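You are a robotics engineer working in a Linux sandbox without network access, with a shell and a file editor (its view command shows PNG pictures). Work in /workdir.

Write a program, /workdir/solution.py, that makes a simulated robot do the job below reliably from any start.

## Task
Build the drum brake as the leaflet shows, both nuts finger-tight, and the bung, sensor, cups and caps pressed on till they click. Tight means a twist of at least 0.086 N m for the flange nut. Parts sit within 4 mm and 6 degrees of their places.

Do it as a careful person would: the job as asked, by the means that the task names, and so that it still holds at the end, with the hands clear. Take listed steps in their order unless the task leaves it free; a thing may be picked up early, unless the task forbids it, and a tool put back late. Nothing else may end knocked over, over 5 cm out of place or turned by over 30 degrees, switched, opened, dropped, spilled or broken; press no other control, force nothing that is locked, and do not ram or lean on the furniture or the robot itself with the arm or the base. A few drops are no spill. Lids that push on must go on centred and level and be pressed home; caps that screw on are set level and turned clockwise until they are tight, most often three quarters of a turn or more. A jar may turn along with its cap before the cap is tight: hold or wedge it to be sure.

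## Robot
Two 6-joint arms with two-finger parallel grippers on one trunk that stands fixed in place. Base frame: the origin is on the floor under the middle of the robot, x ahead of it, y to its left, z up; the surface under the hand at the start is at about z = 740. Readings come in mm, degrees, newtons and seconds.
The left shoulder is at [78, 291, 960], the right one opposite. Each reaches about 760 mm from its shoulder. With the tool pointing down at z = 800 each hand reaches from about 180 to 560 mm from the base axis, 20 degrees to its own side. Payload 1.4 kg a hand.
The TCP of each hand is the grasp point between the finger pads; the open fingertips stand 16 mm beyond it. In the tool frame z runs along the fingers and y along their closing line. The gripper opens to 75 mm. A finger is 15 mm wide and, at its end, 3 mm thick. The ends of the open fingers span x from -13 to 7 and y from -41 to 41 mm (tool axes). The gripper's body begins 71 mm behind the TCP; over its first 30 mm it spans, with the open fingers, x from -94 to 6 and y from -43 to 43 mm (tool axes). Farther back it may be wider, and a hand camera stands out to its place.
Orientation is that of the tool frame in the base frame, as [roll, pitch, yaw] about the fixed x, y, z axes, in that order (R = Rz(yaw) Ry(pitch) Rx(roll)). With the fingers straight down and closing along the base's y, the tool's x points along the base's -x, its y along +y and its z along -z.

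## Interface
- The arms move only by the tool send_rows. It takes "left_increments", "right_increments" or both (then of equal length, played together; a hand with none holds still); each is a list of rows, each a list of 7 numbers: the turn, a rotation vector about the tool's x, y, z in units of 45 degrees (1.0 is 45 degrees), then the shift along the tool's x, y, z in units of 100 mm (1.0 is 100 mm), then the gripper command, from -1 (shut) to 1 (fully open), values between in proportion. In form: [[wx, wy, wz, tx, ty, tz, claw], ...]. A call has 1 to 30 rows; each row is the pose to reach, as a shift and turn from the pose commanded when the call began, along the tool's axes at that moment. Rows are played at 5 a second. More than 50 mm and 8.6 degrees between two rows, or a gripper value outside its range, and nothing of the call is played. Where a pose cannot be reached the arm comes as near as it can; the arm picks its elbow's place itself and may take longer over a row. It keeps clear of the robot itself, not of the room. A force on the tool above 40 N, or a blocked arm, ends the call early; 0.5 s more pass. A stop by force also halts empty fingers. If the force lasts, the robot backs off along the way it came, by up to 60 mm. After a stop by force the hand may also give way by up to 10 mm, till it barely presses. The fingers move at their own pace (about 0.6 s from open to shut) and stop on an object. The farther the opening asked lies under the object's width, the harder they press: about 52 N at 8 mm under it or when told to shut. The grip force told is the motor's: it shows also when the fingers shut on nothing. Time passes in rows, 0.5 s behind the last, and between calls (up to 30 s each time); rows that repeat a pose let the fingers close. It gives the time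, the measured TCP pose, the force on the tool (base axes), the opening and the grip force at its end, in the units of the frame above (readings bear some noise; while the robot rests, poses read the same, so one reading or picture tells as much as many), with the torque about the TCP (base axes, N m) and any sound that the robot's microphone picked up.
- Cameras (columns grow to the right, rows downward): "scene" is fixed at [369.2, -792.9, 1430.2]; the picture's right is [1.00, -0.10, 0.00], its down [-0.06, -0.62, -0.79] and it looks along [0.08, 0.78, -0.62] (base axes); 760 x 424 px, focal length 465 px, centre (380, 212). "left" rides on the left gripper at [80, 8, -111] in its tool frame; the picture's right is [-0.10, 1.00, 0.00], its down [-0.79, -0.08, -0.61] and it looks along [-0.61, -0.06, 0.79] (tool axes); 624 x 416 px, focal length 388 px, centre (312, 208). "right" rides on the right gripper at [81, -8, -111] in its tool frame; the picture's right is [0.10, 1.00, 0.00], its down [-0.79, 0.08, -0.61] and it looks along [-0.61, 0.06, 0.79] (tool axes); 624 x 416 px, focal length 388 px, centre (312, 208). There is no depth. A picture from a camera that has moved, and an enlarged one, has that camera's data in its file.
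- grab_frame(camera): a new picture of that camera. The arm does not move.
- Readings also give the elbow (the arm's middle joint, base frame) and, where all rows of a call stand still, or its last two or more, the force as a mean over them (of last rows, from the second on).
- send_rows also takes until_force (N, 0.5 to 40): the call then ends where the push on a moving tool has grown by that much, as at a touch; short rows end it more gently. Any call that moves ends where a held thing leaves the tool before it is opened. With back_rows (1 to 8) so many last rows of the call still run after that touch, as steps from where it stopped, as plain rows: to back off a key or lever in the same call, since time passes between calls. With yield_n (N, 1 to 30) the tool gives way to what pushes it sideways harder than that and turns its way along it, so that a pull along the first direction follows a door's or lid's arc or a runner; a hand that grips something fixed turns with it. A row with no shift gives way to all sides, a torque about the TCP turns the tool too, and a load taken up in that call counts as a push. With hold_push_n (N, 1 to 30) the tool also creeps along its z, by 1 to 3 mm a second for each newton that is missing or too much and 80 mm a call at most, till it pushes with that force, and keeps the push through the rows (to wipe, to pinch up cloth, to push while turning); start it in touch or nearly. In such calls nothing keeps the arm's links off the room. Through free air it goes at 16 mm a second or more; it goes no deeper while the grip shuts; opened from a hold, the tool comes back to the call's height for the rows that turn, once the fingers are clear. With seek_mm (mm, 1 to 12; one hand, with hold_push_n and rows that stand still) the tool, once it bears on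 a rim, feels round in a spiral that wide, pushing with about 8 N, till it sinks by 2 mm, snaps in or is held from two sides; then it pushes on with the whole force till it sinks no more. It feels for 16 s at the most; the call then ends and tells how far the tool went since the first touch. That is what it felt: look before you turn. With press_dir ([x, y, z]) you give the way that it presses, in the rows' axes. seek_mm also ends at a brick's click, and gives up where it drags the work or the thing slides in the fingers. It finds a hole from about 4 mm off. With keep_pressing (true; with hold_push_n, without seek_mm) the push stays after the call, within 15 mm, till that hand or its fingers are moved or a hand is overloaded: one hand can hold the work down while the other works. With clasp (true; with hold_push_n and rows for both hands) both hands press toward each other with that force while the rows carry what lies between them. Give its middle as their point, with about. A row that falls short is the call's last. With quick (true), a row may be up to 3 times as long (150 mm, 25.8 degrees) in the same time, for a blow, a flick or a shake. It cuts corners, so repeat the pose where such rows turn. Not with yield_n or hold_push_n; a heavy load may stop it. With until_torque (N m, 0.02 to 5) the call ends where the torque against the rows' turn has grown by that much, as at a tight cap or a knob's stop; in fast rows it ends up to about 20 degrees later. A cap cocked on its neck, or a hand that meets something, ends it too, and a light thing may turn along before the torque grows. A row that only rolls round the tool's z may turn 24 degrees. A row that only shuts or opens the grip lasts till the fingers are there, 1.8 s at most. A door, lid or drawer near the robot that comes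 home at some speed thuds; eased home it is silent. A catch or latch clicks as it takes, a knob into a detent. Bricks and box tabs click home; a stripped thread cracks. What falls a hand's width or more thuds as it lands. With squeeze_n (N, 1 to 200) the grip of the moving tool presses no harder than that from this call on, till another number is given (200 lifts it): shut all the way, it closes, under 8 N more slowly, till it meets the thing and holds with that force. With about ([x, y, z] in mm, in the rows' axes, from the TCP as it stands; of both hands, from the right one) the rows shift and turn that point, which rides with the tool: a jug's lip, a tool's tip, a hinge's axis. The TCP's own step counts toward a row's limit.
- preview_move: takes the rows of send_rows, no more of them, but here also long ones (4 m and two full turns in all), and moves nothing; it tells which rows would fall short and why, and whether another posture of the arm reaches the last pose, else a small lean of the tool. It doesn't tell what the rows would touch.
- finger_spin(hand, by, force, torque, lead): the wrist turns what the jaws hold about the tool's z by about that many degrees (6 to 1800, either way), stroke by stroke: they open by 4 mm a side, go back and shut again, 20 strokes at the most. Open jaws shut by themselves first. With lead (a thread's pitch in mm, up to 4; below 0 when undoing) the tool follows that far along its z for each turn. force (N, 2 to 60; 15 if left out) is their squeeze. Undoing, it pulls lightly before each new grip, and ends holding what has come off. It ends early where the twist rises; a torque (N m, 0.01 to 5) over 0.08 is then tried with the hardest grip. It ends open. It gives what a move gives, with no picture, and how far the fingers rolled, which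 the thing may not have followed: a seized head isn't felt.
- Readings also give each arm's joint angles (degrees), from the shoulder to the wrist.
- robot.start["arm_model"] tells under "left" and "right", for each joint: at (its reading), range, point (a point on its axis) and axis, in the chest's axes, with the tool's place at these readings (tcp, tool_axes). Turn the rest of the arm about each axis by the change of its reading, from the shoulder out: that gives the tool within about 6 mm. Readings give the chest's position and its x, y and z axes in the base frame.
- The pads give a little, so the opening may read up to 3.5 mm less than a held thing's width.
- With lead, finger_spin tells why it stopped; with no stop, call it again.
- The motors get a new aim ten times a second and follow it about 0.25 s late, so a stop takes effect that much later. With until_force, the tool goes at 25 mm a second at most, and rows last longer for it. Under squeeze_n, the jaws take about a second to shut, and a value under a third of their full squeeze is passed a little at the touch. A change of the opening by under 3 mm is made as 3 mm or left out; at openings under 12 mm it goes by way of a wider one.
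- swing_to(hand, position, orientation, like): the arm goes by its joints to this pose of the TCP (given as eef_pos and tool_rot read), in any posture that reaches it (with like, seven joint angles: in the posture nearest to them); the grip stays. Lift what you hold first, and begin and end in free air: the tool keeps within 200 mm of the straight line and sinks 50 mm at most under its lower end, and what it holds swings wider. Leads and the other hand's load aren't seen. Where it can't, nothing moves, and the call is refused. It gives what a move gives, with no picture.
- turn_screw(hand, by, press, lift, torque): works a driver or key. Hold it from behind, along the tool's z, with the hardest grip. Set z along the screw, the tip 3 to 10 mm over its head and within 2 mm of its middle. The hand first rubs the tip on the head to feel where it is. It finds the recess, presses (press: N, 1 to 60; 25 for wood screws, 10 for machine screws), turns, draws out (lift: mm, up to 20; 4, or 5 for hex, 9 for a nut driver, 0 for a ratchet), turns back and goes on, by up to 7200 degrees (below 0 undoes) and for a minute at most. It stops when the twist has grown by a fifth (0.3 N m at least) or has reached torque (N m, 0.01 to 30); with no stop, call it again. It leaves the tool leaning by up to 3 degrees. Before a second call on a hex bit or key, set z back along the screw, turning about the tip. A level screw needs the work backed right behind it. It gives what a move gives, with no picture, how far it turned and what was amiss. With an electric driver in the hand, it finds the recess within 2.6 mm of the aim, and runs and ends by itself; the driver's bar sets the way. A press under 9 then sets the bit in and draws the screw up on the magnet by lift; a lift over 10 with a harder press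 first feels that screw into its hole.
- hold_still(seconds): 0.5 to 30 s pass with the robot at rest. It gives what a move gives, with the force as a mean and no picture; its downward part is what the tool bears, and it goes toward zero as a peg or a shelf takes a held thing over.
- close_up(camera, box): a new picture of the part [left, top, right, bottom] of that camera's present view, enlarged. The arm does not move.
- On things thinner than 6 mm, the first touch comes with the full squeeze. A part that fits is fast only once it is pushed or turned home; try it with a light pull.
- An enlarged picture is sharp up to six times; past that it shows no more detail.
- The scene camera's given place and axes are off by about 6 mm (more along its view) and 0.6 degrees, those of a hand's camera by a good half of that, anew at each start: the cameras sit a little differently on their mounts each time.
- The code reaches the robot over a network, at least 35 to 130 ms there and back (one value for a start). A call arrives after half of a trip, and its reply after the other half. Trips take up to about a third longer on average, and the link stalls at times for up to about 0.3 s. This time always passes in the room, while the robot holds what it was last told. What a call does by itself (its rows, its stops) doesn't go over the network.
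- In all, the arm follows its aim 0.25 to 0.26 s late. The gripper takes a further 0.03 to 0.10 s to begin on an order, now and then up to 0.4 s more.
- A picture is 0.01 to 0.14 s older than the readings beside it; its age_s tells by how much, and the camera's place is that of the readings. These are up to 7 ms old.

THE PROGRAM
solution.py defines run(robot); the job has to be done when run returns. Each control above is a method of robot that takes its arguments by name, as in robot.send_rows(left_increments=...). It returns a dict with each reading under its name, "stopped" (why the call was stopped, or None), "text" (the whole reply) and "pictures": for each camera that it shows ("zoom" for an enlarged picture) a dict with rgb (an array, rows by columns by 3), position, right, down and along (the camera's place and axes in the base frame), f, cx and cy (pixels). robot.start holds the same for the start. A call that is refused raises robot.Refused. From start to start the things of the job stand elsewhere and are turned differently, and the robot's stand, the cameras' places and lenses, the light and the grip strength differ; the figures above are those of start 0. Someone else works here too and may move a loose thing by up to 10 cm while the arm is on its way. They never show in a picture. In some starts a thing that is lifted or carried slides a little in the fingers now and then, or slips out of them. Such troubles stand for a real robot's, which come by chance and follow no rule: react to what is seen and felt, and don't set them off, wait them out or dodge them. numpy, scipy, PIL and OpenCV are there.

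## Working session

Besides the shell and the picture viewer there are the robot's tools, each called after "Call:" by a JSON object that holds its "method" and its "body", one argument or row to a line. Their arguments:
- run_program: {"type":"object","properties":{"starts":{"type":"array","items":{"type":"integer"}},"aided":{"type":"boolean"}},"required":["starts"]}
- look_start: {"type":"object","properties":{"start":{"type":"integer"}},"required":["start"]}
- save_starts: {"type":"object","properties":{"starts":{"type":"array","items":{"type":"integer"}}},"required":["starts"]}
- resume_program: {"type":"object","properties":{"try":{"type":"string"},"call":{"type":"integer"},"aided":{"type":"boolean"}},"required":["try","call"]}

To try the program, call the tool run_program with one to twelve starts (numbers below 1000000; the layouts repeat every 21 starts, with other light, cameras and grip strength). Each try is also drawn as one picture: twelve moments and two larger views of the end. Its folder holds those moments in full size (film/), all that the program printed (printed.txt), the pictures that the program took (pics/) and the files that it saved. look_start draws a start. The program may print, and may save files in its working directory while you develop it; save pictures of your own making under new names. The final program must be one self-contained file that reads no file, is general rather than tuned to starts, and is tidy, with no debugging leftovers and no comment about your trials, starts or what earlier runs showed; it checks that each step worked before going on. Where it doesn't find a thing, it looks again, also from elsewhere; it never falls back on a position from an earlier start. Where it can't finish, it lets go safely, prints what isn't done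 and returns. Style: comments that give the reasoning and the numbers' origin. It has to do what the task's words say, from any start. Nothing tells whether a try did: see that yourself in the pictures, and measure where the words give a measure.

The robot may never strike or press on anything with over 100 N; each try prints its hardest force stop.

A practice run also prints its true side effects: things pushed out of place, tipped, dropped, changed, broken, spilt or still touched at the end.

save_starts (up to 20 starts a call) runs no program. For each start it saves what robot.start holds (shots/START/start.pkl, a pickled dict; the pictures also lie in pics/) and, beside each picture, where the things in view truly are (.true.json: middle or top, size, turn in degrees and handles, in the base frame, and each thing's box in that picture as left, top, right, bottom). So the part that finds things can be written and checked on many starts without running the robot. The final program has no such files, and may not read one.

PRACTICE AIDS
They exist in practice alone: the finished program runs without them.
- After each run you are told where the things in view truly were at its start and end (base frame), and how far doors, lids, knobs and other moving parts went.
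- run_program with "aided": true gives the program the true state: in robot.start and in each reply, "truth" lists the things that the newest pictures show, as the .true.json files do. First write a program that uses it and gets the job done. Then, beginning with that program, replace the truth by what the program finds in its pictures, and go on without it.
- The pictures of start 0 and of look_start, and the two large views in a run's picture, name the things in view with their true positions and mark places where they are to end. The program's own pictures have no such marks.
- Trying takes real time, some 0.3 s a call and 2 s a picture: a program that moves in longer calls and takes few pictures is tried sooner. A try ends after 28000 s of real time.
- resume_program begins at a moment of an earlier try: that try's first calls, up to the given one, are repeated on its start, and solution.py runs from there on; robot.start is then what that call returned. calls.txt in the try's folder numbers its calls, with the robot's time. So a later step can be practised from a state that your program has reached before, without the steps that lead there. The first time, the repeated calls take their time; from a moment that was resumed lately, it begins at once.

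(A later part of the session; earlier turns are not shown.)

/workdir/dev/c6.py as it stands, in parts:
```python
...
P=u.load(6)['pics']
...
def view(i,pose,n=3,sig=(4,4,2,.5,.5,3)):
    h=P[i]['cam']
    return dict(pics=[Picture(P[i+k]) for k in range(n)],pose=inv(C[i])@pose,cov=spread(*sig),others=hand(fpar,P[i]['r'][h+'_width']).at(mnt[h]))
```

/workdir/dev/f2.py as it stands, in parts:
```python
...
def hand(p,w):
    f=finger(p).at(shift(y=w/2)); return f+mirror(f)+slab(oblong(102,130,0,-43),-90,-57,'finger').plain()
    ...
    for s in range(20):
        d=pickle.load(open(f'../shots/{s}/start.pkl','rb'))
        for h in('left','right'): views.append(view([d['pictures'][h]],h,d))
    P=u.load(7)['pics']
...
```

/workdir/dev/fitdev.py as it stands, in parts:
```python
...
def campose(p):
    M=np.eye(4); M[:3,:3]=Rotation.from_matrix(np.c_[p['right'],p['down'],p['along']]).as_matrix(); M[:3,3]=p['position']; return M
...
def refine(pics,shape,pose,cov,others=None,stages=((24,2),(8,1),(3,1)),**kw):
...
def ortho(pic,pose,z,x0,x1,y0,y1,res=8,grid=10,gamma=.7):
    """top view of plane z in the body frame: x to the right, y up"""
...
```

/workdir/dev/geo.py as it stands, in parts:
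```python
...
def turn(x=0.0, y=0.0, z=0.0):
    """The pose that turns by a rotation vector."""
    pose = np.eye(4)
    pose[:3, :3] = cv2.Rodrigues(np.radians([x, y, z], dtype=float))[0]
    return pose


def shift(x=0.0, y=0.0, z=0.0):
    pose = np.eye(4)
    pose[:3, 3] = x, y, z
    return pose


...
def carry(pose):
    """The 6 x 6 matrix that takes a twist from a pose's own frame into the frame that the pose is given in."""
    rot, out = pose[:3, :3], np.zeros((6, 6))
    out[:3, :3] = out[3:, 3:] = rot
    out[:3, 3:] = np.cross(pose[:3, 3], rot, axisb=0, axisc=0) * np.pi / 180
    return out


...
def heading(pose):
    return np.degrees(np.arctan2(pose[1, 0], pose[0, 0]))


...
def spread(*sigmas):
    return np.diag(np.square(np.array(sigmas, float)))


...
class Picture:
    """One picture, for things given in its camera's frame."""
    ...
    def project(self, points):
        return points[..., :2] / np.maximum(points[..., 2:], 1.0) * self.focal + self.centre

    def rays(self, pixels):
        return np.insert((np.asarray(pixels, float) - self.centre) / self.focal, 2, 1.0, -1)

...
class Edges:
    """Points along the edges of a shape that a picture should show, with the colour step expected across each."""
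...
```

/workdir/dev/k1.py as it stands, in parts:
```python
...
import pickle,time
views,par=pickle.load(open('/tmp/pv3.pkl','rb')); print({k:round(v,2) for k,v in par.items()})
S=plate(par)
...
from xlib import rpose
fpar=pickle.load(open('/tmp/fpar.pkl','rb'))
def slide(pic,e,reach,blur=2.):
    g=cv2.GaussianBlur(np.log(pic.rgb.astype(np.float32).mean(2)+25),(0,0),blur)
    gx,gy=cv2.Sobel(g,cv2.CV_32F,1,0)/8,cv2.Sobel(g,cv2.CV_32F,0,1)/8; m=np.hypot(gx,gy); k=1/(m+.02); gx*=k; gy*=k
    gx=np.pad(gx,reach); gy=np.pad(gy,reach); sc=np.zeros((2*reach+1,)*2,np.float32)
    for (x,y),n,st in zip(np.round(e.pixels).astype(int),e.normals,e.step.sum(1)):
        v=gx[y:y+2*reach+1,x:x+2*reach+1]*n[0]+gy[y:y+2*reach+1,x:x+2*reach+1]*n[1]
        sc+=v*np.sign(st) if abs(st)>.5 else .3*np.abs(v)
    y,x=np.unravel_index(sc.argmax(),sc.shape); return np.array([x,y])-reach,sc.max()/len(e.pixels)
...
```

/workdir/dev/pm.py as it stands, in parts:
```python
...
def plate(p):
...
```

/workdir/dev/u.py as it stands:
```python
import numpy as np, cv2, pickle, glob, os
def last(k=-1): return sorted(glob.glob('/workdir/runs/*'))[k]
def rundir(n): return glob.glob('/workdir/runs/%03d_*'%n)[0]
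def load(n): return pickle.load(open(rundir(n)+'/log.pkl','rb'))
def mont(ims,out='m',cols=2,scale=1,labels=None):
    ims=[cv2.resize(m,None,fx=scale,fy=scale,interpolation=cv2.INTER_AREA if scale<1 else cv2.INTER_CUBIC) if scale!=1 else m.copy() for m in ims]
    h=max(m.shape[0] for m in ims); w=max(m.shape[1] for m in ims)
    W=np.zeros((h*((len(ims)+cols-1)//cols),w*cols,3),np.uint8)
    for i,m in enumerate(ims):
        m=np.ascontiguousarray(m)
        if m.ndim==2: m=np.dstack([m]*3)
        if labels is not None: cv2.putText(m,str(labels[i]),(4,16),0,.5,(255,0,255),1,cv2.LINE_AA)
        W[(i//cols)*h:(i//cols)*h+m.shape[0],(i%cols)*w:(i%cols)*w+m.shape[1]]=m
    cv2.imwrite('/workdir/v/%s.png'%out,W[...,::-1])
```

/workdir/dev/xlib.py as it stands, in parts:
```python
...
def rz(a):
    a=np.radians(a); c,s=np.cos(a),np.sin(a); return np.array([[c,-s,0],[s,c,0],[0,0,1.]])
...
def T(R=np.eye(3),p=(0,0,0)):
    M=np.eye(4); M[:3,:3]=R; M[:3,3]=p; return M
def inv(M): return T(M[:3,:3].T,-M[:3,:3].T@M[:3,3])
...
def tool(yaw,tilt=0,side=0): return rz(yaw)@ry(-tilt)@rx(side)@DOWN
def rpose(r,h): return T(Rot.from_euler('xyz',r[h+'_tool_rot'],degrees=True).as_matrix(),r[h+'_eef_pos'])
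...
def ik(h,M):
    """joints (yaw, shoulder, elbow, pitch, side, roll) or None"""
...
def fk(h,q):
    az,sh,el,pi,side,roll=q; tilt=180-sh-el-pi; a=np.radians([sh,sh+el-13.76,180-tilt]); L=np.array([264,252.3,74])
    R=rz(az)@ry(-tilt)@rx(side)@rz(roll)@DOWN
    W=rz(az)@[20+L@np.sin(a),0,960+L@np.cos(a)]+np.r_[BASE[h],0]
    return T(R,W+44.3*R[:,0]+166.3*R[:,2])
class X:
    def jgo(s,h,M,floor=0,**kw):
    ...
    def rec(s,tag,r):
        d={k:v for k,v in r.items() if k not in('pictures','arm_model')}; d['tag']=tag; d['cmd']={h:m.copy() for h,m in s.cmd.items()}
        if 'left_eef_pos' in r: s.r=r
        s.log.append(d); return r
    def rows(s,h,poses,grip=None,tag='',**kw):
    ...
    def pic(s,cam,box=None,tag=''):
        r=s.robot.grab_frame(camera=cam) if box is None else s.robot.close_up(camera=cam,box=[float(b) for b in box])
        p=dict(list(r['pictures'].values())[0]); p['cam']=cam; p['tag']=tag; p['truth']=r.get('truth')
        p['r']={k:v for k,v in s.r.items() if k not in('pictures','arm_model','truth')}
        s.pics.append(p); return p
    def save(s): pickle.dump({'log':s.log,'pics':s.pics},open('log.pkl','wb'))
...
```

View /workdir/v/a.png

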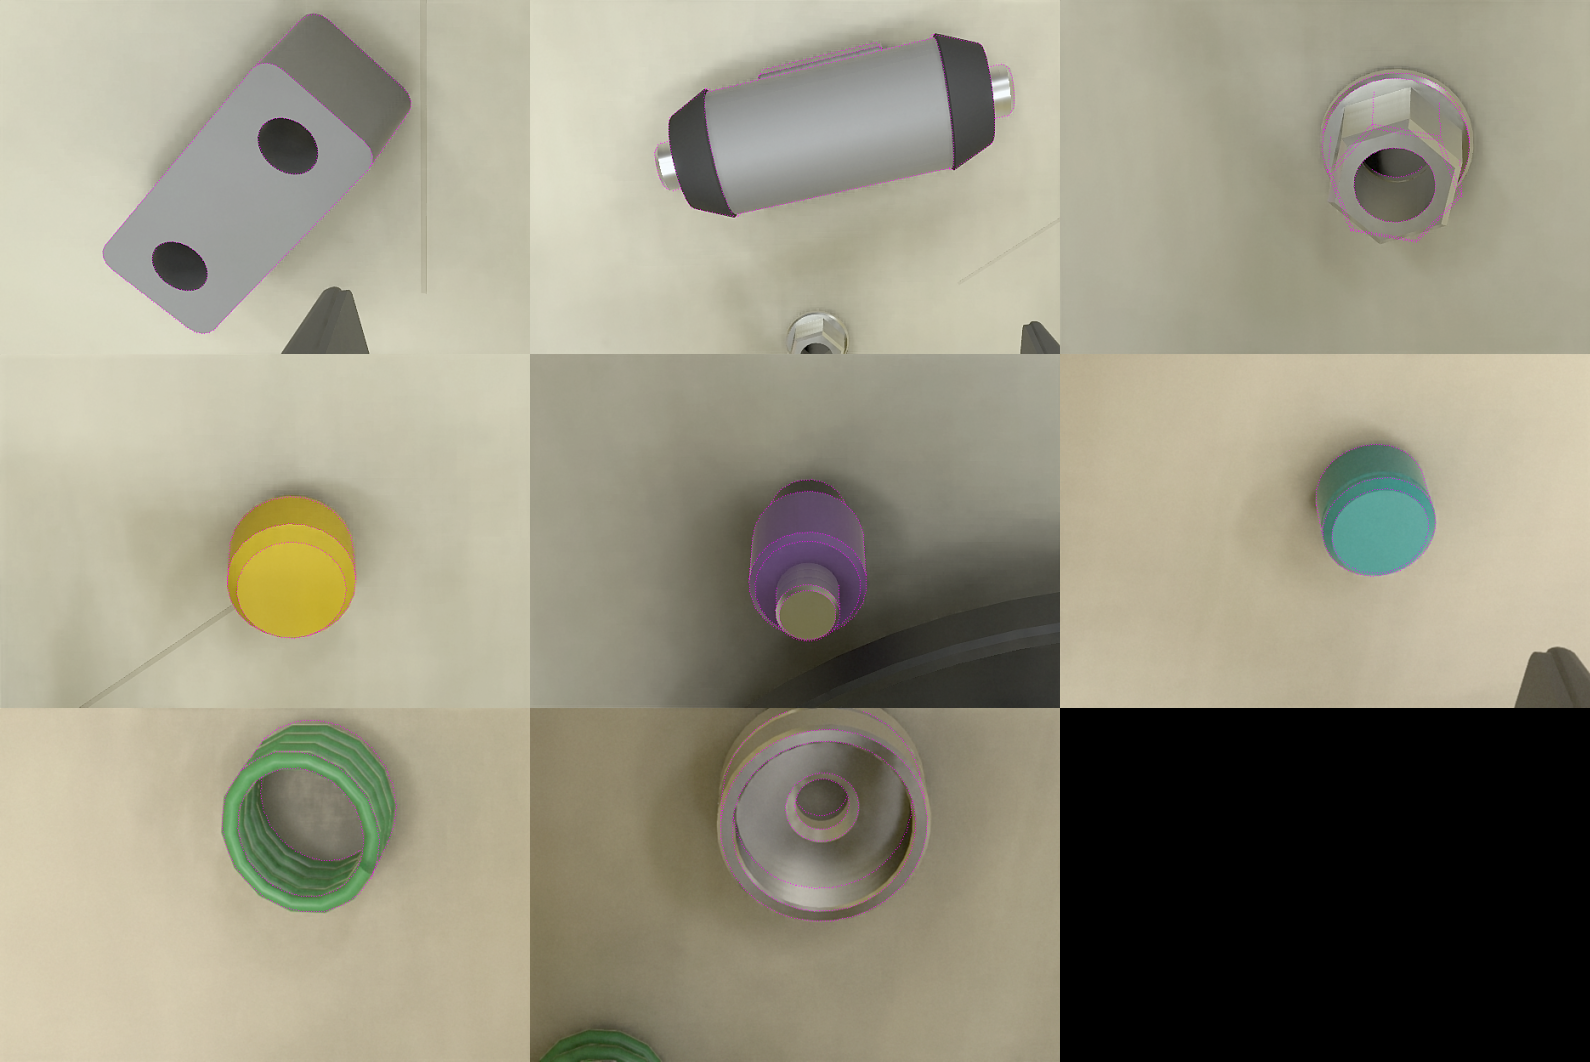

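```bash
cd /workdir/dev
cat > t.py <<'E'
from c6 import *
ims=[]
v=view(133,shift(620,-346,740)@turn(z=-92.5)); ims.append(ortho(v['pics'][1],v['pose'],1.5,-75,75,-15,15,res=8))
v=view(136,shift(620,-346,740)@turn(z=-92.5)); ims.append(ortho(v['pics'][1],v['pose'],1.5,-75,75,-15,15,res=8))
v=view(133,shift(571,-288,740)@turn(z=-94.5)); ims.append(ortho(v['pics'][2],v['pose'],1.5,-75,75,-15,15,res=8))
g=lambda i:(255*(P[i]['rgb']/255)**.7).astype(np.uint8)
ims.append(np.hstack([g(138)[80:320,:600],g(141)[80:320,:600]]))
u.mont(ims,'a',cols=1)
E
python t.py
```

```text
(no output)
```

View /workdir/v/a.png

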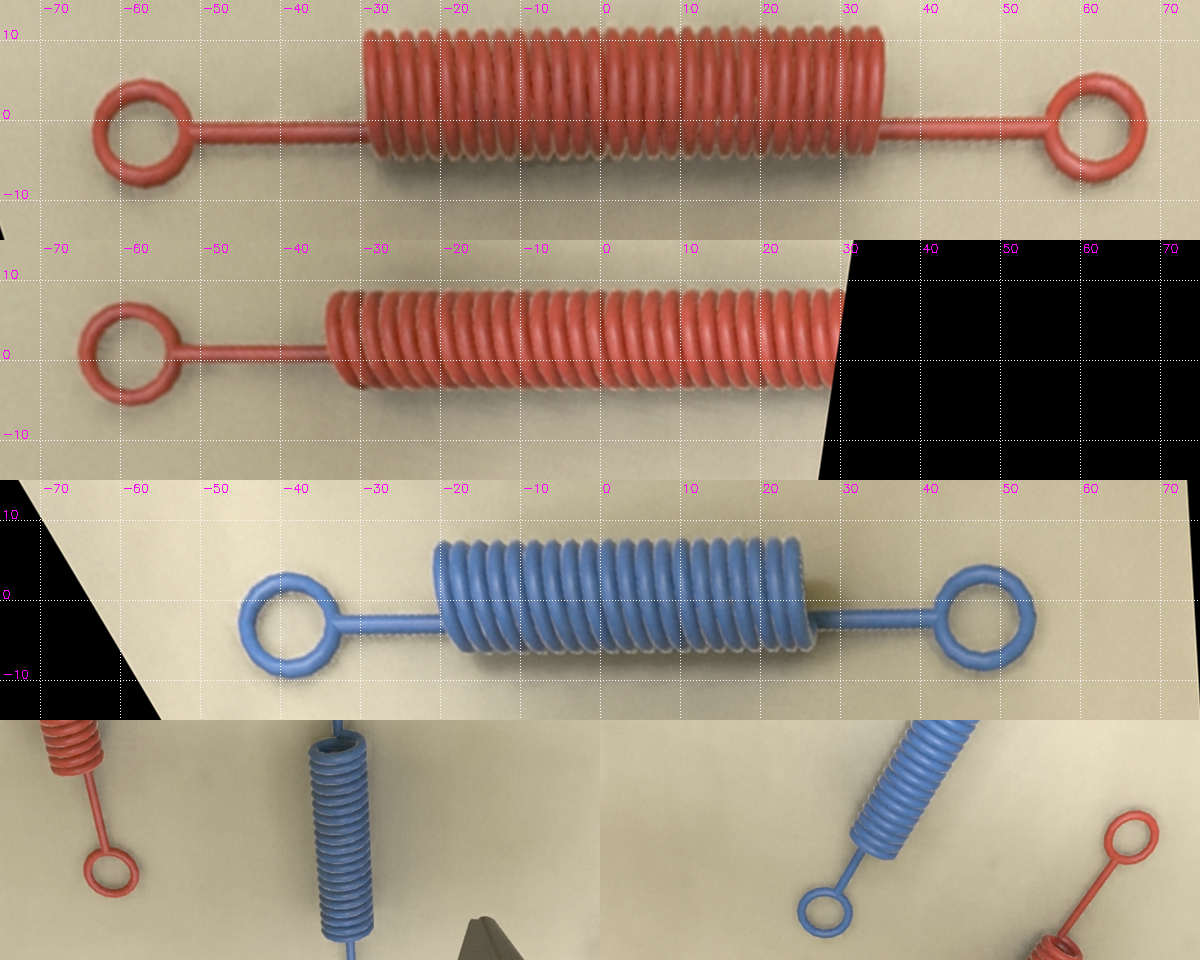

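```bash
cd /workdir
cat > dev/e6.py <<'E'
def run(robot):
    x=X(robot); t0=time.time()
    try:
        x.jgo('right',T(tool(0),(330,-330,950))); h='left'
        M=T(tool(-30,20),(520,60,850)); x.jgo(h,M); q=ik(h,M)[0]
        s=np.array([.1,.12,.2,.2,.2,.2])
        for k in list(range(0,11))+list(range(9,-11,-1))+list(range(-9,1)):
            x.rows(h,[fk(h,q+k*s)],tag='s'); x.pic(h,tag='step')
        rng=np.random.default_rng(0)
        for k in range(25):
            x.rows(h,[fk(h,q+rng.normal(0,4,6)*s)],tag='r'); x.pic(h,tag='step')
        for k in range(3):
            x.rows(h,[fk(h,q+rng.normal(0,12,6)*s)],tag='r')
            for i in range(3): x.rec('h',robot.hold_still(seconds=1))
    finally: x.save(); print(t0,time.time())
E
cat dev/xlib.py dev/e6.py > solution.py
```

```text
(no output)
```

Call:
{"method": "run_program", "body": {
  "starts": [9,2]
}}

```text
start 9: the program crashed; ended at 68 s after 143 calls; force stops 0; side effects: none; picture: runs/010_start9/film.png
truly, at the start (base frame, mm): wheel cylinder middle [370.0, 208.0, 757.0], turned -100.0 degrees; anchor block middle [386.0, 353.0, 749.0], turned -104.0 degrees; anchor cover plate middle [539.0, 354.0, 754.0], turned -55.0 degrees; leading brake shoe middle [567.0, 195.0, 756.0], turned -80.0 degrees; green hold-down spring middle [440.0, -261.0, 747.0], turned -53.0 degrees; trailing brake shoe middle [557.0, -162.0, 756.0], turned -85.0 degrees; green hold-down spring middle [431.0, -198.0, 747.0], turned -86.0 degrees; handbrake lever middle [662.0, 439.0, 760.0], turned 35.0 degrees; adjuster pawl middle [633.0, 421.0, 760.0], turned 35.0 degrees; adjuster strut middle [582.0, 383.0, 757.0], turned -55.0 degrees; red return spring middle [615.0, -340.0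, 746.0], turned -94.0 degrees; blue return spring middle [566.0, -282.0, 746.0], turned -96.0 degrees; spring cup middle [396.0, -247.0, 744.0], turned -115.0 degrees; teal pivot cap middle [430.0, -89.0, 745.0], turned -128.0 degrees; flange nut middle [422.0, 184.0, 746.0], turned -64.0 degrees; spring cup middle [444.0, -331.0, 744.0], turned -93.0 degrees
truly, at the end (base frame, mm): wheel cylinder middle [370.0, 208.0, 757.0], turned -100.0 degrees; anchor block middle [386.0, 353.0, 749.0], turned -104.0 degrees; anchor cover plate middle [539.0, 354.0, 754.0], turned -55.0 degrees; leading brake shoe middle [567.0, 195.0, 756.0], turned -80.0 degrees; green hold-down spring middle [440.0, -261.0, 747.0], turned -53.0 degrees; trailing brake shoe middle [557.0, -162.0, 756.0], turned -85.0 degrees; green hold-down spring middle [431.0, -198.0, 747.0], turned -86.0 degrees; adjuster pawl middle [633.0, 421.0, 760.0], turned 35.0 degrees; adjuster strut middle [582.0, 383.0, 757.0], turned -55.0 degrees; red return spring middle [615.0, -340.0, 746.0], turned -94.0 degrees; blue return spring middle [566.0, -282.0, 746.0], turned -96.0 degrees; spring cup middle [396.0, -247.0, 744.0], turned -115.0 degrees; teal pivot cap middle [430.0, -89.0, 745.0], turned -128.0 degrees; flange nut middle [422.0, 184.0, 746.0], turned -64.0 degrees; spring cup middle [444.0, -331.0, 744.0], turned -93.0 degrees; teal pivot cap middle [503.0, -241.0, 745.0], turned -117.0 degrees
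1798274130.2515826 1798274235.964575
Traceback (most recent call last):
  File "solution.py", line 109, in run
    x.rows(h,[fk(h,q+rng.normal(0,12,6)*s)],tag='r')
    ~~~~~~^^^^^^^^^^^^^^^^^^^^^^^^^^^^^^^^^^^^^^^^^^
  File "solution.py", line 60, in rows
    r=s.robot.send_rows(**{h+'_increments':[[float(v) for v in o] for o in out]},**kw)
Refused: row 1 steps farther than a row can; nothing moved

start 2: the program crashed; ended at 72 s after 143 calls; force stops 0; side effects: none; picture: runs/010_start2/film.png
truly, at the start (base frame, mm): wheel cylinder middle [340.0, 223.0, 757.0], turned -111.0 degrees; anchor block middle [413.0, 352.0, 749.0], turned -61.0 degrees; anchor cover plate middle [565.0, 380.0, 754.0], turned -71.0 degrees; leading brake shoe middle [534.0, 201.0, 756.0], turned -110.0 degrees; green hold-down spring middle [429.0, -129.0, 747.0], turned -71.0 degrees; trailing brake shoe middle [553.0, -117.0, 756.0], turned -119.0 degrees; green hold-down spring middle [391.0, -278.0, 747.0], turned -100.0 degrees; handbrake lever middle [705.0, 429.0, 760.0], turned 19.0 degrees; adjuster pawl middle [673.0, 420.0, 760.0], turned 19.0 degrees; adjuster strut middle [614.0, 397.0, 757.0], turned -71.0 degrees; red return spring middle [650.0, -323.0, 746.0], turned -62.0 degrees; blue return spring middle [567.0, -264.0, 746.0], turned -83.0 degrees; spring cup middle [418.0, -215.0, 744.0], turned -88.0 degrees; teal pivot cap middle [364.0, -69.0, 745.0], turned -99.0 degrees; flange nut middle [316.0, 4.0, 746.0], turned -82.0 degrees; spring cup middle [464.0, -324.0, 744.0], turned -59.0 degrees
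truly, at the end (base frame, mm): wheel cylinder middle [340.0, 223.0, 757.0], turned -111.0 degrees; anchor block middle [413.0, 352.0, 749.0], turned -61.0 degrees; anchor cover plate middle [565.0, 380.0, 754.0], turned -71.0 degrees; leading brake shoe middle [534.0, 201.0, 756.0], turned -110.0 degrees; green hold-down spring middle [429.0, -129.0, 747.0], turned -71.0 degrees; trailing brake shoe middle [553.0, -117.0, 756.0], turned -119.0 degrees; green hold-down spring middle [391.0, -278.0, 747.0], turned -100.0 degrees; handbrake lever middle [705.0, 429.0, 760.0], turned 19.0 degrees; adjuster pawl middle [673.0, 420.0, 760.0], turned 19.0 degrees; adjuster strut middle [614.0, 397.0, 757.0], turned -71.0 degrees; red return spring middle [650.0, -323.0, 746.0], turned -62.0 degrees; blue return spring middle [567.0, -264.0, 746.0], turned -83.0 degrees; spring cup middle [418.0, -215.0, 744.0], turned -88.0 degrees; teal pivot cap middle [364.0, -69.0, 745.0], turned -99.0 degrees; flange nut middle [316.0, 4.0, 746.0], turned -82.0 degrees; spring cup middle [464.0, -324.0, 744.0], turned -59.0 degrees
1798274130.6629145 1798274235.617118
Traceback (most recent call last):
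  File "solution.py", line 109, in run
    x.rows(h,[fk(h,q+rng.normal(0,12,6)*s)],tag='r')
    ~~~~~~^^^^^^^^^^^^^^^^^^^^^^^^^^^^^^^^^^^^^^^^^^
  File "solution.py", line 60, in rows
    r=s.robot.send_rows(**{h+'_increments':[[float(v) for v in o] for o in out]},**kw)
Refused: row 1 steps farther than a row can; nothing moved
```

```bash
cd /workdir/dev; cat > k4.py <<'E'
from pm import *
import pickle,glob
from xlib import rpose,ik,fk
from f2 import hand
from scipy.optimize import least_squares
S=plate(pickle.load(open('/tmp/pv3.pkl','rb'))[1]); fpar=pickle.load(open('/tmp/fpar.pkl','rb'))
src=open('k1.py').read(); exec(src[src.index('def slide'):src.index('out={}')])
D={}
for st,c,off in((9,(541,37,764),[0.04,0.29,0.16,-1.96,-0.69,1.92]),(2,(529,52,762),[2.34,0.89,0.3,3.13,-1.02,2.52])):
    L=pickle.load(open(f'../runs/010_start{st}/log.pkl','rb')); h='left'; P=L['pics']; p=P[0]; pic=Picture(p); r=p['r']
    pr=inv(campose(p))@rpose(r,h); cv=carry(inv(pr))@spread(3,3,3,.35,.35,.35)@carry(inv(pr)).T
    H=hand(fpar,r[h+'_width']); m,q,_=refine([pic],H,pr,cv,stages=((40,3),(16,2),(6,1),(3,1))); oth=H.at(m)
    PL=shift(*c)@turn(z=1.8); rows=[]
    for p,lg in zip(P,[l for l in L['log'] if l['tag'] in('s','r')]):
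        qr=ik(h,rpose(p['r'],h))[0]; pose=m@inv(fk(h,qr+off))@PL
        pose,q,_=refine([Picture(p)],S,pose,spread(5,5,5,1,1,2),oth,stages=((16,2),(6,1),(3,1),(2,1)),gap=4)
        rows.append((ik(h,lg['cmd'][h])[0],qr,ik(h,PL@inv(pose)@m)[0]-off,np.r_[p['r']['left_force'],p['r']['left_ft_torque']]))
    A=np.array(rows); D[st]=A; q0=A[0,0]
    print(st,q0)
    for i,a in enumerate(A[:41]):
        if i%2==0: print('%5.1f'%((a[0,0]-q0[0])*10),' read-cmd',a[1]-a[0],' true-read',a[2]-a[1]-(A[:,2]-A[:,1]).mean(0),a[3,:3])
pickle.dump(D,open('/tmp/db.pkl','wb'))
E
python k4.py
```

```text
9 [-27.48  51.99  58.96  49.06  -0.86  -2.37]
  0.0  read-cmd [-0.08 -0.08 -0.23  0.6   0.21  0.26]  true-read [-0.17 -0.1   0.06 -0.02  0.03  0.06] [-2.4  1.2 -1.1]
  2.0  read-cmd [ 0.01 -0.15  0.22 -0.22 -0.13 -0.04]  true-read [-0.13 -0.11  0.18 -0.12 -0.07  0.03] [-1.   0.6  0.6]
  4.0  read-cmd [-0.04 -0.04 -0.22  0.07 -0.12 -0.22]  true-read [-0.14 -0.06  0.08 -0.09 -0.12  0.05] [-0.1 -0.1  0.5]
  6.0  read-cmd [-0.05 -0.34  0.52 -0.33 -0.07 -0.24]  true-read [-0.1  -0.03  0.03 -0.06 -0.19 -0.  ] [-1.   0.6  0.3]
  8.0  read-cmd [-0.05 -0.39  0.66 -0.46 -0.08 -0.07]  true-read [-0.12 -0.07  0.04 -0.1  -0.2   0.07] [-3.   1.5  0.1]
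 10.0  read-cmd [ 0.03  0.3  -0.68  0.36 -0.18 -0.16]  true-read [-0.17 -0.2   0.27 -0.23 -0.17  0.06] [-1.7  1.2  0. ]
  8.0  read-cmd [-0.06  0.26 -0.1   0.05  0.21  0.23]  true-read [ 0.12 -0.05  0.17 -0.12 -0.14  0.08] [3.4 0.  0.4]
  6.0  read-cmd [-0.    0.27 -0.27  0.26  0.27  0.19]  true-read [ 0.19  0.    0.18 -0.21 -0.16  0.09] [ 3.2 -1.6 -0.3]
  4.0  read-cmd [-0.03  0.44 -0.38  0.34  0.27  0.34]  true-read [ 0.16  0.03  0.04 -0.02 -0.1   0.07] [ 3.5 -1.1  0. ]
  2.0  read-cmd [-0.03  0.38 -0.1   0.16  0.29  0.27]  true-read [ 0.15 -0.04  0.13 -0.07 -0.04  0.01] [ 0.  -0.1 -0.9]
  0.0  read-cmd [-0.    0.35 -0.29  0.33  0.28  0.18]  true-read [ 0.14 -0.06  0.13 -0.1  -0.01  0.02] [-1.4  1.4 -0.1]
 -2.0  read-cmd [ 0.01  0.34 -0.22  0.23  0.2   0.21]  true-read [ 0.14  0.03  0.07 -0.02  0.09  0.05] [ 1.8 -0.5 -0.9]
 -4.0  read-cmd [ 0.08  0.41 -0.45  0.44  0.25  0.38]  true-read [ 0.12  0.01  0.11 -0.06  0.06 -0.09] [ 4.  -2.7 -0.5]
 -6.0  read-cmd [ 0.12  0.33 -0.41  0.36  0.11  0.12]  true-read [ 0.05  0.19 -0.31  0.29  0.29  0.08] [ 4.1 -1.3  0.3]
 -8.0  read-cmd [ 0.08  0.29 -0.11  0.15  0.14  0.31]  true-read [ 0.2   0.22 -0.36  0.35  0.17 -0.11] [ 4.7 -2.3  0.5]
-10.0  read-cmd [ 0.11  0.06  0.3  -0.15  0.19  0.35]  true-read [ 0.21  0.33 -0.78  0.64  0.11 -0.21] [-2.7  1.4 -0.6]
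 -8.0  read-cmd [ 0.1   0.08 -0.19  0.07 -0.25 -0.06]  true-read [ 0.01  0.1  -0.33  0.31  0.14 -0.18] [ 1.  -0.2  0.9]
 -6.0  read-cmd [-0.02 -0.05 -0.07 -0.18 -0.17 -0.2 ]  true-read [-0.1   0.14 -0.49  0.43  0.13 -0.1 ] [-0.6 -0.3  0.7]
 -4.0  read-cmd [-0.04  0.    0.32 -0.09 -0.15 -0.34]  true-read [-0.18 -0.01  0.01 -0.03  0.1  -0.03] [-1.9  1.   0.1]
 -2.0  read-cmd [-0.01 -0.29  0.56 -0.41 -0.13 -0.04]  true-read [-0.16  0.03 -0.04  0.03  0.06 -0.02] [ 1.9 -1.3 -0.4]
  0.0  read-cmd [-0.06 -0.26  0.19 -0.22 -0.06 -0.13]  true-read [-0.16 -0.11  0.12 -0.09 -0.03 -0.01] [-4.2  1.8 -0.2]
2 [-27.48  51.99  58.96  49.06  -0.86  -2.37]
  0.0  read-cmd [ 0.39 -0.45  0.36  0.2  -0.1  -0.55]  true-read [ 0.04 -0.11  0.08 -0.02 -0.04 -0.03] [-0.8 -0.3  0.5]
  2.0  read-cmd [ 0.23 -0.22  0.19 -0.12 -0.17 -0.72]  true-read [-0.   -0.07  0.09 -0.09 -0.08 -0.07] [ 1.1 -0.8  1.7]
  4.0  read-cmd [ 0.09 -0.01 -0.21 -0.08 -0.33 -0.53]  true-read [-0.07  0.02 -0.1   0.   -0.08 -0.04] [0.  0.3 0.7]
  6.0  read-cmd [ 0.03 -0.31  0.59 -0.53 -0.09 -0.31]  true-read [-0.14 -0.03 -0.05 -0.03  0.05 -0.  ] [-4.5  2.6 -0.4]
  8.0  read-cmd [ 0.   -0.46  0.77 -0.5  -0.15 -0.31]  true-read [-0.14  0.1  -0.19 -0.03 -0.06 -0.11] [-3.8  1.2 -0.6]
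 10.0  read-cmd [-0.1  -0.08 -0.19  0.14  0.08 -0.33]  true-read [ 0.03 -0.05 -0.01 -0.16 -0.21 -0.11] [-3.5  1.5  0.4]
  8.0  read-cmd [-0.04 -0.01  0.18 -0.16  0.    0.21]  true-read [ 0.1   0.14 -0.22  0.03  0.02 -0.01] [-1.9  0.2 -0.3]
  6.0  read-cmd [ 0.05  0.28 -0.19  0.27  0.14  0.43]  true-read [ 0.06  0.1  -0.03 -0.09  0.02 -0.01] [ 0.9 -0.4 -1.2]
  4.0  read-cmd [-0.01  0.2   0.   -0.11  0.25  0.61]  true-read [ 0.18  0.09 -0.08 -0.03 -0.11 -0.01] [ 2.8 -1.2  0. ]
  2.0  read-cmd [ 0.04  0.37 -0.34  0.12  0.26  0.49]  true-read [ 0.16  0.02  0.05 -0.1   0.03  0.06] [ 2.9 -1.5 -0.2]
  0.0  read-cmd [ 0.03  0.3  -0.45  0.34  0.2   0.25]  true-read [ 0.17 -0.05  0.27 -0.2  -0.01  0.08] [ 4.4 -1.2 -0.3]
 -2.0  read-cmd [-0.02  0.23 -0.39  0.3   0.33  0.34]  true-read [ 0.16 -0.    0.05 -0.03  0.05  0.08] [ 3.4 -1.8 -0.6]
 -4.0  read-cmd [ 0.13  0.4  -0.45  0.56  0.16  0.14]  true-read [ 0.1   0.01  0.14 -0.07  0.07  0.05] [ 1.7 -0.9 -0.4]
 -6.0  read-cmd [ 0.11 -0.06  0.56 -0.23  0.23  0.41]  true-read [0.13 0.02 0.12 0.01 0.07 0.07] [ 5.1 -1.7 -0.1]
 -8.0  read-cmd [ 0.05 -0.06  0.05  0.14  0.2   0.25]  true-read [ 0.15 -0.01 -0.02  0.2   0.07  0.1 ] [ 0.7 -0.3  0.1]
-10.0  read-cmd [-0.02 -0.14  0.81 -0.39  0.39  0.56]  true-read [ 0.15  0.08 -0.19  0.34 -0.04 -0.03] [-1.3  1.3 -0.8]
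 -8.0  read-cmd [ 0.2  -0.22  0.3  -0.31 -0.25 -0.24]  true-read [-0.22 -0.08  0.    0.19  0.16  0.09] [-2.6  2.2 -0.6]
 -6.0  read-cmd [ 0.07 -0.37  0.78 -0.71 -0.31 -0.28]  true-read [-0.2  -0.03 -0.12  0.22  0.11  0.03] [-4.   2.9 -0.1]
 -4.0  read-cmd [-0.05 -0.22  0.17 -0.34  0.02 -0.31]  true-read [-0.11 -0.18  0.19 -0.07 -0.07 -0.04] [-4.   2.4 -0.3]
 -2.0  read-cmd [ 0.04 -0.11  0.03 -0.04 -0.32 -0.55]  true-read [-0.16 -0.08  0.19 -0.13  0.01  0.03] [-0.7  0.3 -0.2]
  0.0  read-cmd [ 0.12 -0.37  0.47 -0.39 -0.26 -0.39]  true-read [-0.2   0.    0.02 -0.01  0.05  0.03] [ 3.1 -2.   0.1]
```

```bash
cd /workdir/dev; cat > k5.py <<'E'
from fitdev import *
import pickle
from xlib import fk,rz
D=pickle.load(open('/tmp/db.pkl','rb'))
for st,A in D.items():
    Z=rz(A[0,0,0]).T
    X=np.array([[Z@fk('left',a[k])[:3,3] for k in range(3)] for a in A]); X[:,2]-=(X[:,2]-X[:,1]).mean(0)
    print(st)
    for i in range(len(A)):
        if st==9 and i<12 or i>41 and st==9: print(i,'dq',A[i,0]-A[i-1,0],'r-c',X[i,1]-X[i,0],'t-r',X[i,2]-X[i,1],'t-c',X[i,2]-X[i,0])
    for nm,sl in(('step',slice(1,41)),('rand',slice(42,None))):
        print(nm,'r-c',(X[sl,1]-X[sl,0]).mean(0),(X[sl,1]-X[sl,0]).std(0),'t-r',(X[sl,2]-X[sl,1]).std(0),'t-c',(X[sl,2]-X[sl,0]).std(0))
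        s=np.sign(np.diff(A[:,0],axis=0,prepend=A[:1,0]))[sl]; F=np.c_[s[:,:4],np.ones(len(s))]
        for k in(1,2):
            e=X[sl,k]-X[sl,0]; c=np.linalg.lstsq(F,e,rcond=None)[0]; print('   fit',k,c[:4].T.ravel(),'res',(e-F@c).std(0))
E
python k5.py
```

```text
9
0 dq [-0.13  0.17  1.52  0.09  0.64 -0.86] r-c [-1.29 -0.33  1.4 ] t-r [-0.01 -1.49  0.6 ] t-c [-1.31 -1.83  2.  ]
1 dq [0.1  0.12 0.2  0.2  0.2  0.2 ] r-c [ 0.37 -0.73  1.29] t-r [ 0.13 -0.95  0.28] t-c [ 0.51 -1.68  1.58]
2 dq [0.1  0.12 0.2  0.2  0.2  0.2 ] r-c [ 0.16 -0.3   0.36] t-r [-0.17 -1.43  0.17] t-c [-0.01 -1.73  0.53]
3 dq [0.1  0.12 0.2  0.2  0.2  0.2 ] r-c [-0.39 -0.27  0.51] t-r [-0.21 -1.67 -0.56] t-c [-0.61 -1.94 -0.05]
4 dq [0.1  0.12 0.2  0.2  0.2  0.2 ] r-c [ 0.91 -0.51  1.44] t-r [ 0.13 -1.69  0.22] t-c [ 1.03 -2.2   1.66]
5 dq [0.1  0.12 0.2  0.2  0.2  0.2 ] r-c [-0.74 -0.26 -0.65] t-r [-0.1  -1.91 -0.29] t-c [-0.84 -2.17 -0.94]
6 dq [0.1  0.12 0.2  0.2  0.2  0.2 ] r-c [-0.44 -0.46  0.54] t-r [ 0.18 -1.47  0.19] t-c [-0.26 -1.93  0.72]
7 dq [0.1  0.12 0.2  0.2  0.2  0.2 ] r-c [ 0.36 -0.07  0.7 ] t-r [ 0.07 -1.75  0.48] t-c [ 0.43 -1.81  1.18]
8 dq [0.1  0.12 0.2  0.2  0.2  0.2 ] r-c [-0.47 -0.63  0.34] t-r [ 0.32 -1.68  0.45] t-c [-0.15 -2.31  0.79]
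9 dq [0.1  0.12 0.2  0.2  0.2  0.2 ] r-c [ 0.67 -0.39  0.66] t-r [-0.21 -1.98  0.1 ] t-c [ 0.45 -2.37  0.76]
10 dq [0.1  0.12 0.2  0.2  0.2  0.2 ] r-c [ 1.24 -0.11  0.56] t-r [ 0.04 -2.02  0.52] t-c [ 1.28 -2.14  1.08]
11 dq [-0.1  -0.12 -0.2  -0.2  -0.2  -0.2 ] r-c [-1.35 -0.2  -2.24] t-r [-0.19 -0.69 -0.51] t-c [-1.53 -0.89 -2.75]
42 dq [ 0.47  0.52 -1.08 -1.1  -0.07 -0.26] r-c [-0.32 -0.22  1.43] t-r [-0.03 -1.02  0.36] t-c [-0.35 -1.24  1.79]
43 dq [-1.45 -0.56 -0.43  0.43  0.06 -0.29] r-c [-1.03  0.9  -2.21] t-r [ 0.03  1.63 -0.76] t-c [-1.    2.52 -2.97]
44 dq [ 1.09  0.61  0.89  1.68 -0.1   0.53] r-c [1.26 0.31 2.12] t-r [ 0.12 -1.4   0.15] t-c [ 1.38 -1.09  2.27]
45 dq [ 0.2  -0.46 -0.49 -1.83  0.17 -0.11] r-c [-2.19  0.68 -1.62] t-r [-0.18 -1.3  -0.8 ] t-c [-2.37 -0.63 -2.42]
46 dq [-0.77 -0.15  0.47  1.17  0.54  0.11] r-c [-0.69  0.21 -1.81] t-r [ 0.19  1.2  -0.15] t-c [-0.5   1.41 -1.97]
47 dq [ 0.14  0.04  0.75  0.76 -1.18  0.93] r-c [1.1  0.8  1.02] t-r [0.35 1.19 0.37] t-c [1.46 1.99 1.39]
48 dq [ 0.8   0.44 -0.42 -1.45  2.17  0.36] r-c [-0.9  -1.25  1.16] t-r [-0.06 -1.55  0.26] t-c [-0.95 -2.8   1.41]
49 dq [ 0.18  0.26  0.07 -0.72 -1.17 -1.04] r-c [-0.83 -0.3   1.17] t-r [-0.1  -1.02  0.48] t-c [-0.93 -1.33  1.65]
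50 dq [-1.24 -0.44  0.06  1.52 -0.94 -1.05] r-c [ 0.68  1.54 -2.18] t-r [ 0.07  0.39 -0.39] t-c [ 0.76  1.93 -2.57]
51 dq [ 0.34 -0.75  1.05 -0.95  1.21  0.32] r-c [-0.86 -0.82 -1.41] t-r [ 0.14 -1.35 -0.93] t-c [-0.72 -2.16 -2.34]
52 dq [ 0.81  1.2  -0.88 -1.37 -0.22  0.75] r-c [-0.9  -0.87  1.23] t-r [-0.15 -1.18  0.61] t-c [-1.05 -2.05  1.84]
53 dq [-0.23 -0.93  0.95  0.71 -0.57  0.2 ] r-c [ 0.57  0.79 -2.15] t-r [-0.1   0.22 -0.62] t-c [ 0.47  1.02 -2.77]
54 dq [-0.38  1.26 -1.31  0.55  0.23 -1.62] r-c [0.86 1.46 1.57] t-r [0.13 1.39 0.53] t-c [0.98 2.85 2.11]
55 dq [-0.53 -0.66  0.31  1.54 -0.3   2.22] r-c [ 0.59  0.72 -1.52] t-r [ 0.35  0.63 -0.55] t-c [ 0.95  1.35 -2.07]
56 dq [ 0.4   0.45 -0.81 -1.62  0.8  -0.53] r-c [-0.61 -1.46  0.12] t-r [ 0.07 -0.8   0.01] t-c [-0.55 -2.26  0.13]
57 dq [ 0.18 -1.04 -0.73 -0.53  0.2  -0.03] r-c [-1.68 -1.1  -2.11] t-r [-0.41 -1.34 -0.53] t-c [-2.09 -2.44 -2.64]
58 dq [-0.13 -0.23  1.77  0.1  -0.97 -0.29] r-c [-0.51  0.33 -0.71] t-r [-0.08 -0.07 -0.44] t-c [-0.6   0.27 -1.15]
59 dq [-0.83  0.7  -1.16  1.11  0.51 -0.34] r-c [0.74 0.68 1.71] t-r [0.24 1.33 0.31] t-c [0.98 2.01 2.02]
60 dq [ 1.18 -0.55  1.6   0.49  0.74  0.77] r-c [ 0.91 -0.46 -2.05] t-r [-0.08 -1.75 -0.55] t-c [ 0.83 -2.21 -2.6 ]
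61 dq [ 0.04  0.77 -1.08 -1.72 -0.78 -1.55] r-c [-0.78 -0.26  1.11] t-r [-0.19 -0.71  0.52] t-c [-0.98 -0.97  1.63]
62 dq [-0.88 -0.28 -0.52  0.32 -0.73  0.83] r-c [-0.37  1.34 -0.99] t-r [0.18 1.85 0.07] t-c [-0.19  3.19 -0.92]
63 dq [0.71 0.51 0.44 1.66 1.96 0.71] r-c [ 1.3  -1.11  1.28] t-r [ 0.03 -1.69  0.33] t-c [ 1.33 -2.8   1.61]
64 dq [-1.09 -0.05  0.28 -0.49 -0.82 -0.61] r-c [0.86 1.52 1.01] t-r [0.34 1.67 0.42] t-c [1.2  3.19 1.43]
65 dq [ 1.07 -0.76 -1.79 -0.43 -0.94  0.56] r-c [-1.13  0.08 -1.14] t-r [-0.33 -0.97 -0.57] t-c [-1.47 -0.89 -1.71]
step r-c [-0.12  0.05 -0.63] [0.71 0.64 1.33] t-r [0.19 1.5  0.44] t-c [0.79 2.04 1.67]
   fit 1 [ 0.09  0.09  0.09  0.09 -0.12 -0.12 -0.12 -0.12  0.28  0.28  0.28  0.28] res [0.61 0.42 0.7 ]
   fit 2 [ 0.11  0.11  0.11  0.11 -0.42 -0.42 -0.42 -0.42  0.35  0.35  0.35  0.35] res [0.65 1.14 0.91]
rand r-c [-0.16  0.15 -0.21] [0.97 0.91 1.53] t-r [0.2  1.23 0.49] t-c [1.11 2.03 1.98]
   fit 1 [-0.16  0.48  0.44  0.43 -0.61 -0.04 -0.01  0.1  -0.43  1.55  0.25 -0.39] res [0.54 0.6  0.62]
   fit 2 [-0.28  0.56  0.53  0.43 -1.74  0.14 -0.13  0.13 -0.66  2.04  0.31 -0.53] res [0.6  1.07 0.77]
2
step r-c [-0.34  0.47 -0.4 ] [0.84 0.83 1.41] t-r [0.51 1.2  0.51] t-c [1.1  1.57 1.79]
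   fit 1 [ 0.09  0.09  0.09  0.09 -0.02 -0.02 -0.02 -0.02  0.25  0.25  0.25  0.25] res [0.76 0.82 1.  ]
   fit 2 [ 0.12  0.12  0.12  0.12 -0.31 -0.31 -0.31 -0.31  0.33  0.33  0.33  0.33] res [1.   0.98 1.2 ]
rand r-c [-0.06  0.49 -0.43] [1.08 1.27 1.48] t-r [0.22 1.18 0.47] t-c [1.07 2.08 1.88]
   fit 1 [ 0.42 -0.23  0.12  0.66 -0.67 -0.09 -0.35  0.13 -0.01  1.12 -0.35  0.06] res [0.9  1.   0.81]
   fit 2 [ 0.32 -0.06  0.22  0.61 -1.56 -0.06 -0.29  0.32 -0.11  1.47 -0.42  0.01] res [0.87 1.14 1.03]
```

```bash
cd /workdir/dev
cat > l1.py <<'E'
from pm import *
import pickle,json
S=plate(pickle.load(open('/tmp/pv3.pkl','rb'))[1])
src=open('k1.py').read(); exec(src[src.index('def slide'):src.index('out={}')])
ims=[]; PLS={}
for s in range(20):
    d=pickle.load(open(f'../shots/{s}/start.pkl','rb')); p=d['pictures']['scene']; pic=Picture(p); Cw=campose(p)
    tr=json.load(open(f'../shots/{s}/pics/000_scene.true.json'))['things']
    pose=inv(Cw)@shift(540,40,768); e=Edges(pic,S,pose,gap=4); dd,sc=slide(pic,e,45,1.)
    ray=Cw[:3,:3]@pic.rays(pic.project(pose[:3,3])+dd); X=Cw[:3,3]+ray*(768-Cw[2,3])/ray[2]
    pose,q,H=refine([pic],S,inv(Cw)@shift(*X),spread(8,8,1,.3,.3,5),stages=((6,1),(3,1),(2,1)),gap=2)
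    W=Cw@pose; PLS[s]=W; print(s,W[:3,3],round(heading(W),1),round(q,2),'cam',Cw[:3,3],p['f'])
    im=ortho(pic,inv(Cw)@turn(z=-90),740,-560,480,280,960,res=.37,grid=0,gamma=1); ims.append(im)
pickle.dump(PLS,open('/tmp/plates.pkl','wb'))
u.mont(ims,'a',cols=4,labels=range(20))
E
python l1.py
```

```text
0 [538.31  32.17 766.71] -0.7 0.78 cam [ 369.2 -792.9 1430.2] 465.0
1 [523.87  33.1  767.95] -0.4 0.72 cam [ 154.2   -2.8 1873.3] 580.2
2 [528.68  21.94 766.37] -0.2 0.74 cam [ 207.9 -920.7 1083.3] 582.5
3 [543.49  29.87 768.24] 2.9 0.46 cam [ 163.2 -679.5 1482.9] 582.5
4 [527.19  36.03 766.92] -0.2 0.77 cam [ 170.2 -575.6 1709.8] 511.1
5 [541.58  42.14 767.99] 0.2 0.77 cam [ 125.3 1046.1 1674.8] 582.5
6 [542.44  21.99 768.64] -0.7 0.68 cam [  73.  -676.5 1454.1] 510.3
7 [535.54  45.6  768.94] -0.2 0.66 cam [ 150.9 -197.5 1837.5] 491.1
8 [544.41  48.26 770.41] -0.3 0.72 cam [ 105.7 -794.3 1192.8] 552.7
9 [529.35  19.2  764.69] -0.4 0.71 cam [  58.5 -851.8 1194.4] 582.5
10 [528.4   28.64 769.31] -0.2 0.74 cam [ 331.1  792.  1570.8] 475.1
11 [531.12  37.7  767.98] -0.1 0.75 cam [ 170.7 -871.8 1119.4] 558.7
12 [539.76  45.89 768.77] -0.8 0.77 cam [ 246.7 -734.1 1537.6] 465.2
13 [525.36  46.57 767.88] -0.2 0.75 cam [ 213.8  563.1 1719.6] 537.4
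14 [529.91  17.69 764.76] -0.6 0.72 cam [ -30.9 -729.9 1209.3] 582.5
15 [533.16  51.31 769.7 ] -0.1 0.77 cam [ 311.  -741.4 1388.1] 493.1
16 [522.17  45.39 767.61] -0.1 0.75 cam [ -37.5 -624.9 1378.8] 497.0
17 [537.54  33.35 768.07] 0.2 0.79 cam [ 225.9 -568.3 1666.5] 383.8
18 [525.13  34.29 767.87] -0.0 0.73 cam [   79.  -1195.1  1293.1] 582.5
19 [537.95  44.68 767.9 ] -0.4 0.69 cam [ 158.8 -699.3 1447.1] 497.7
```

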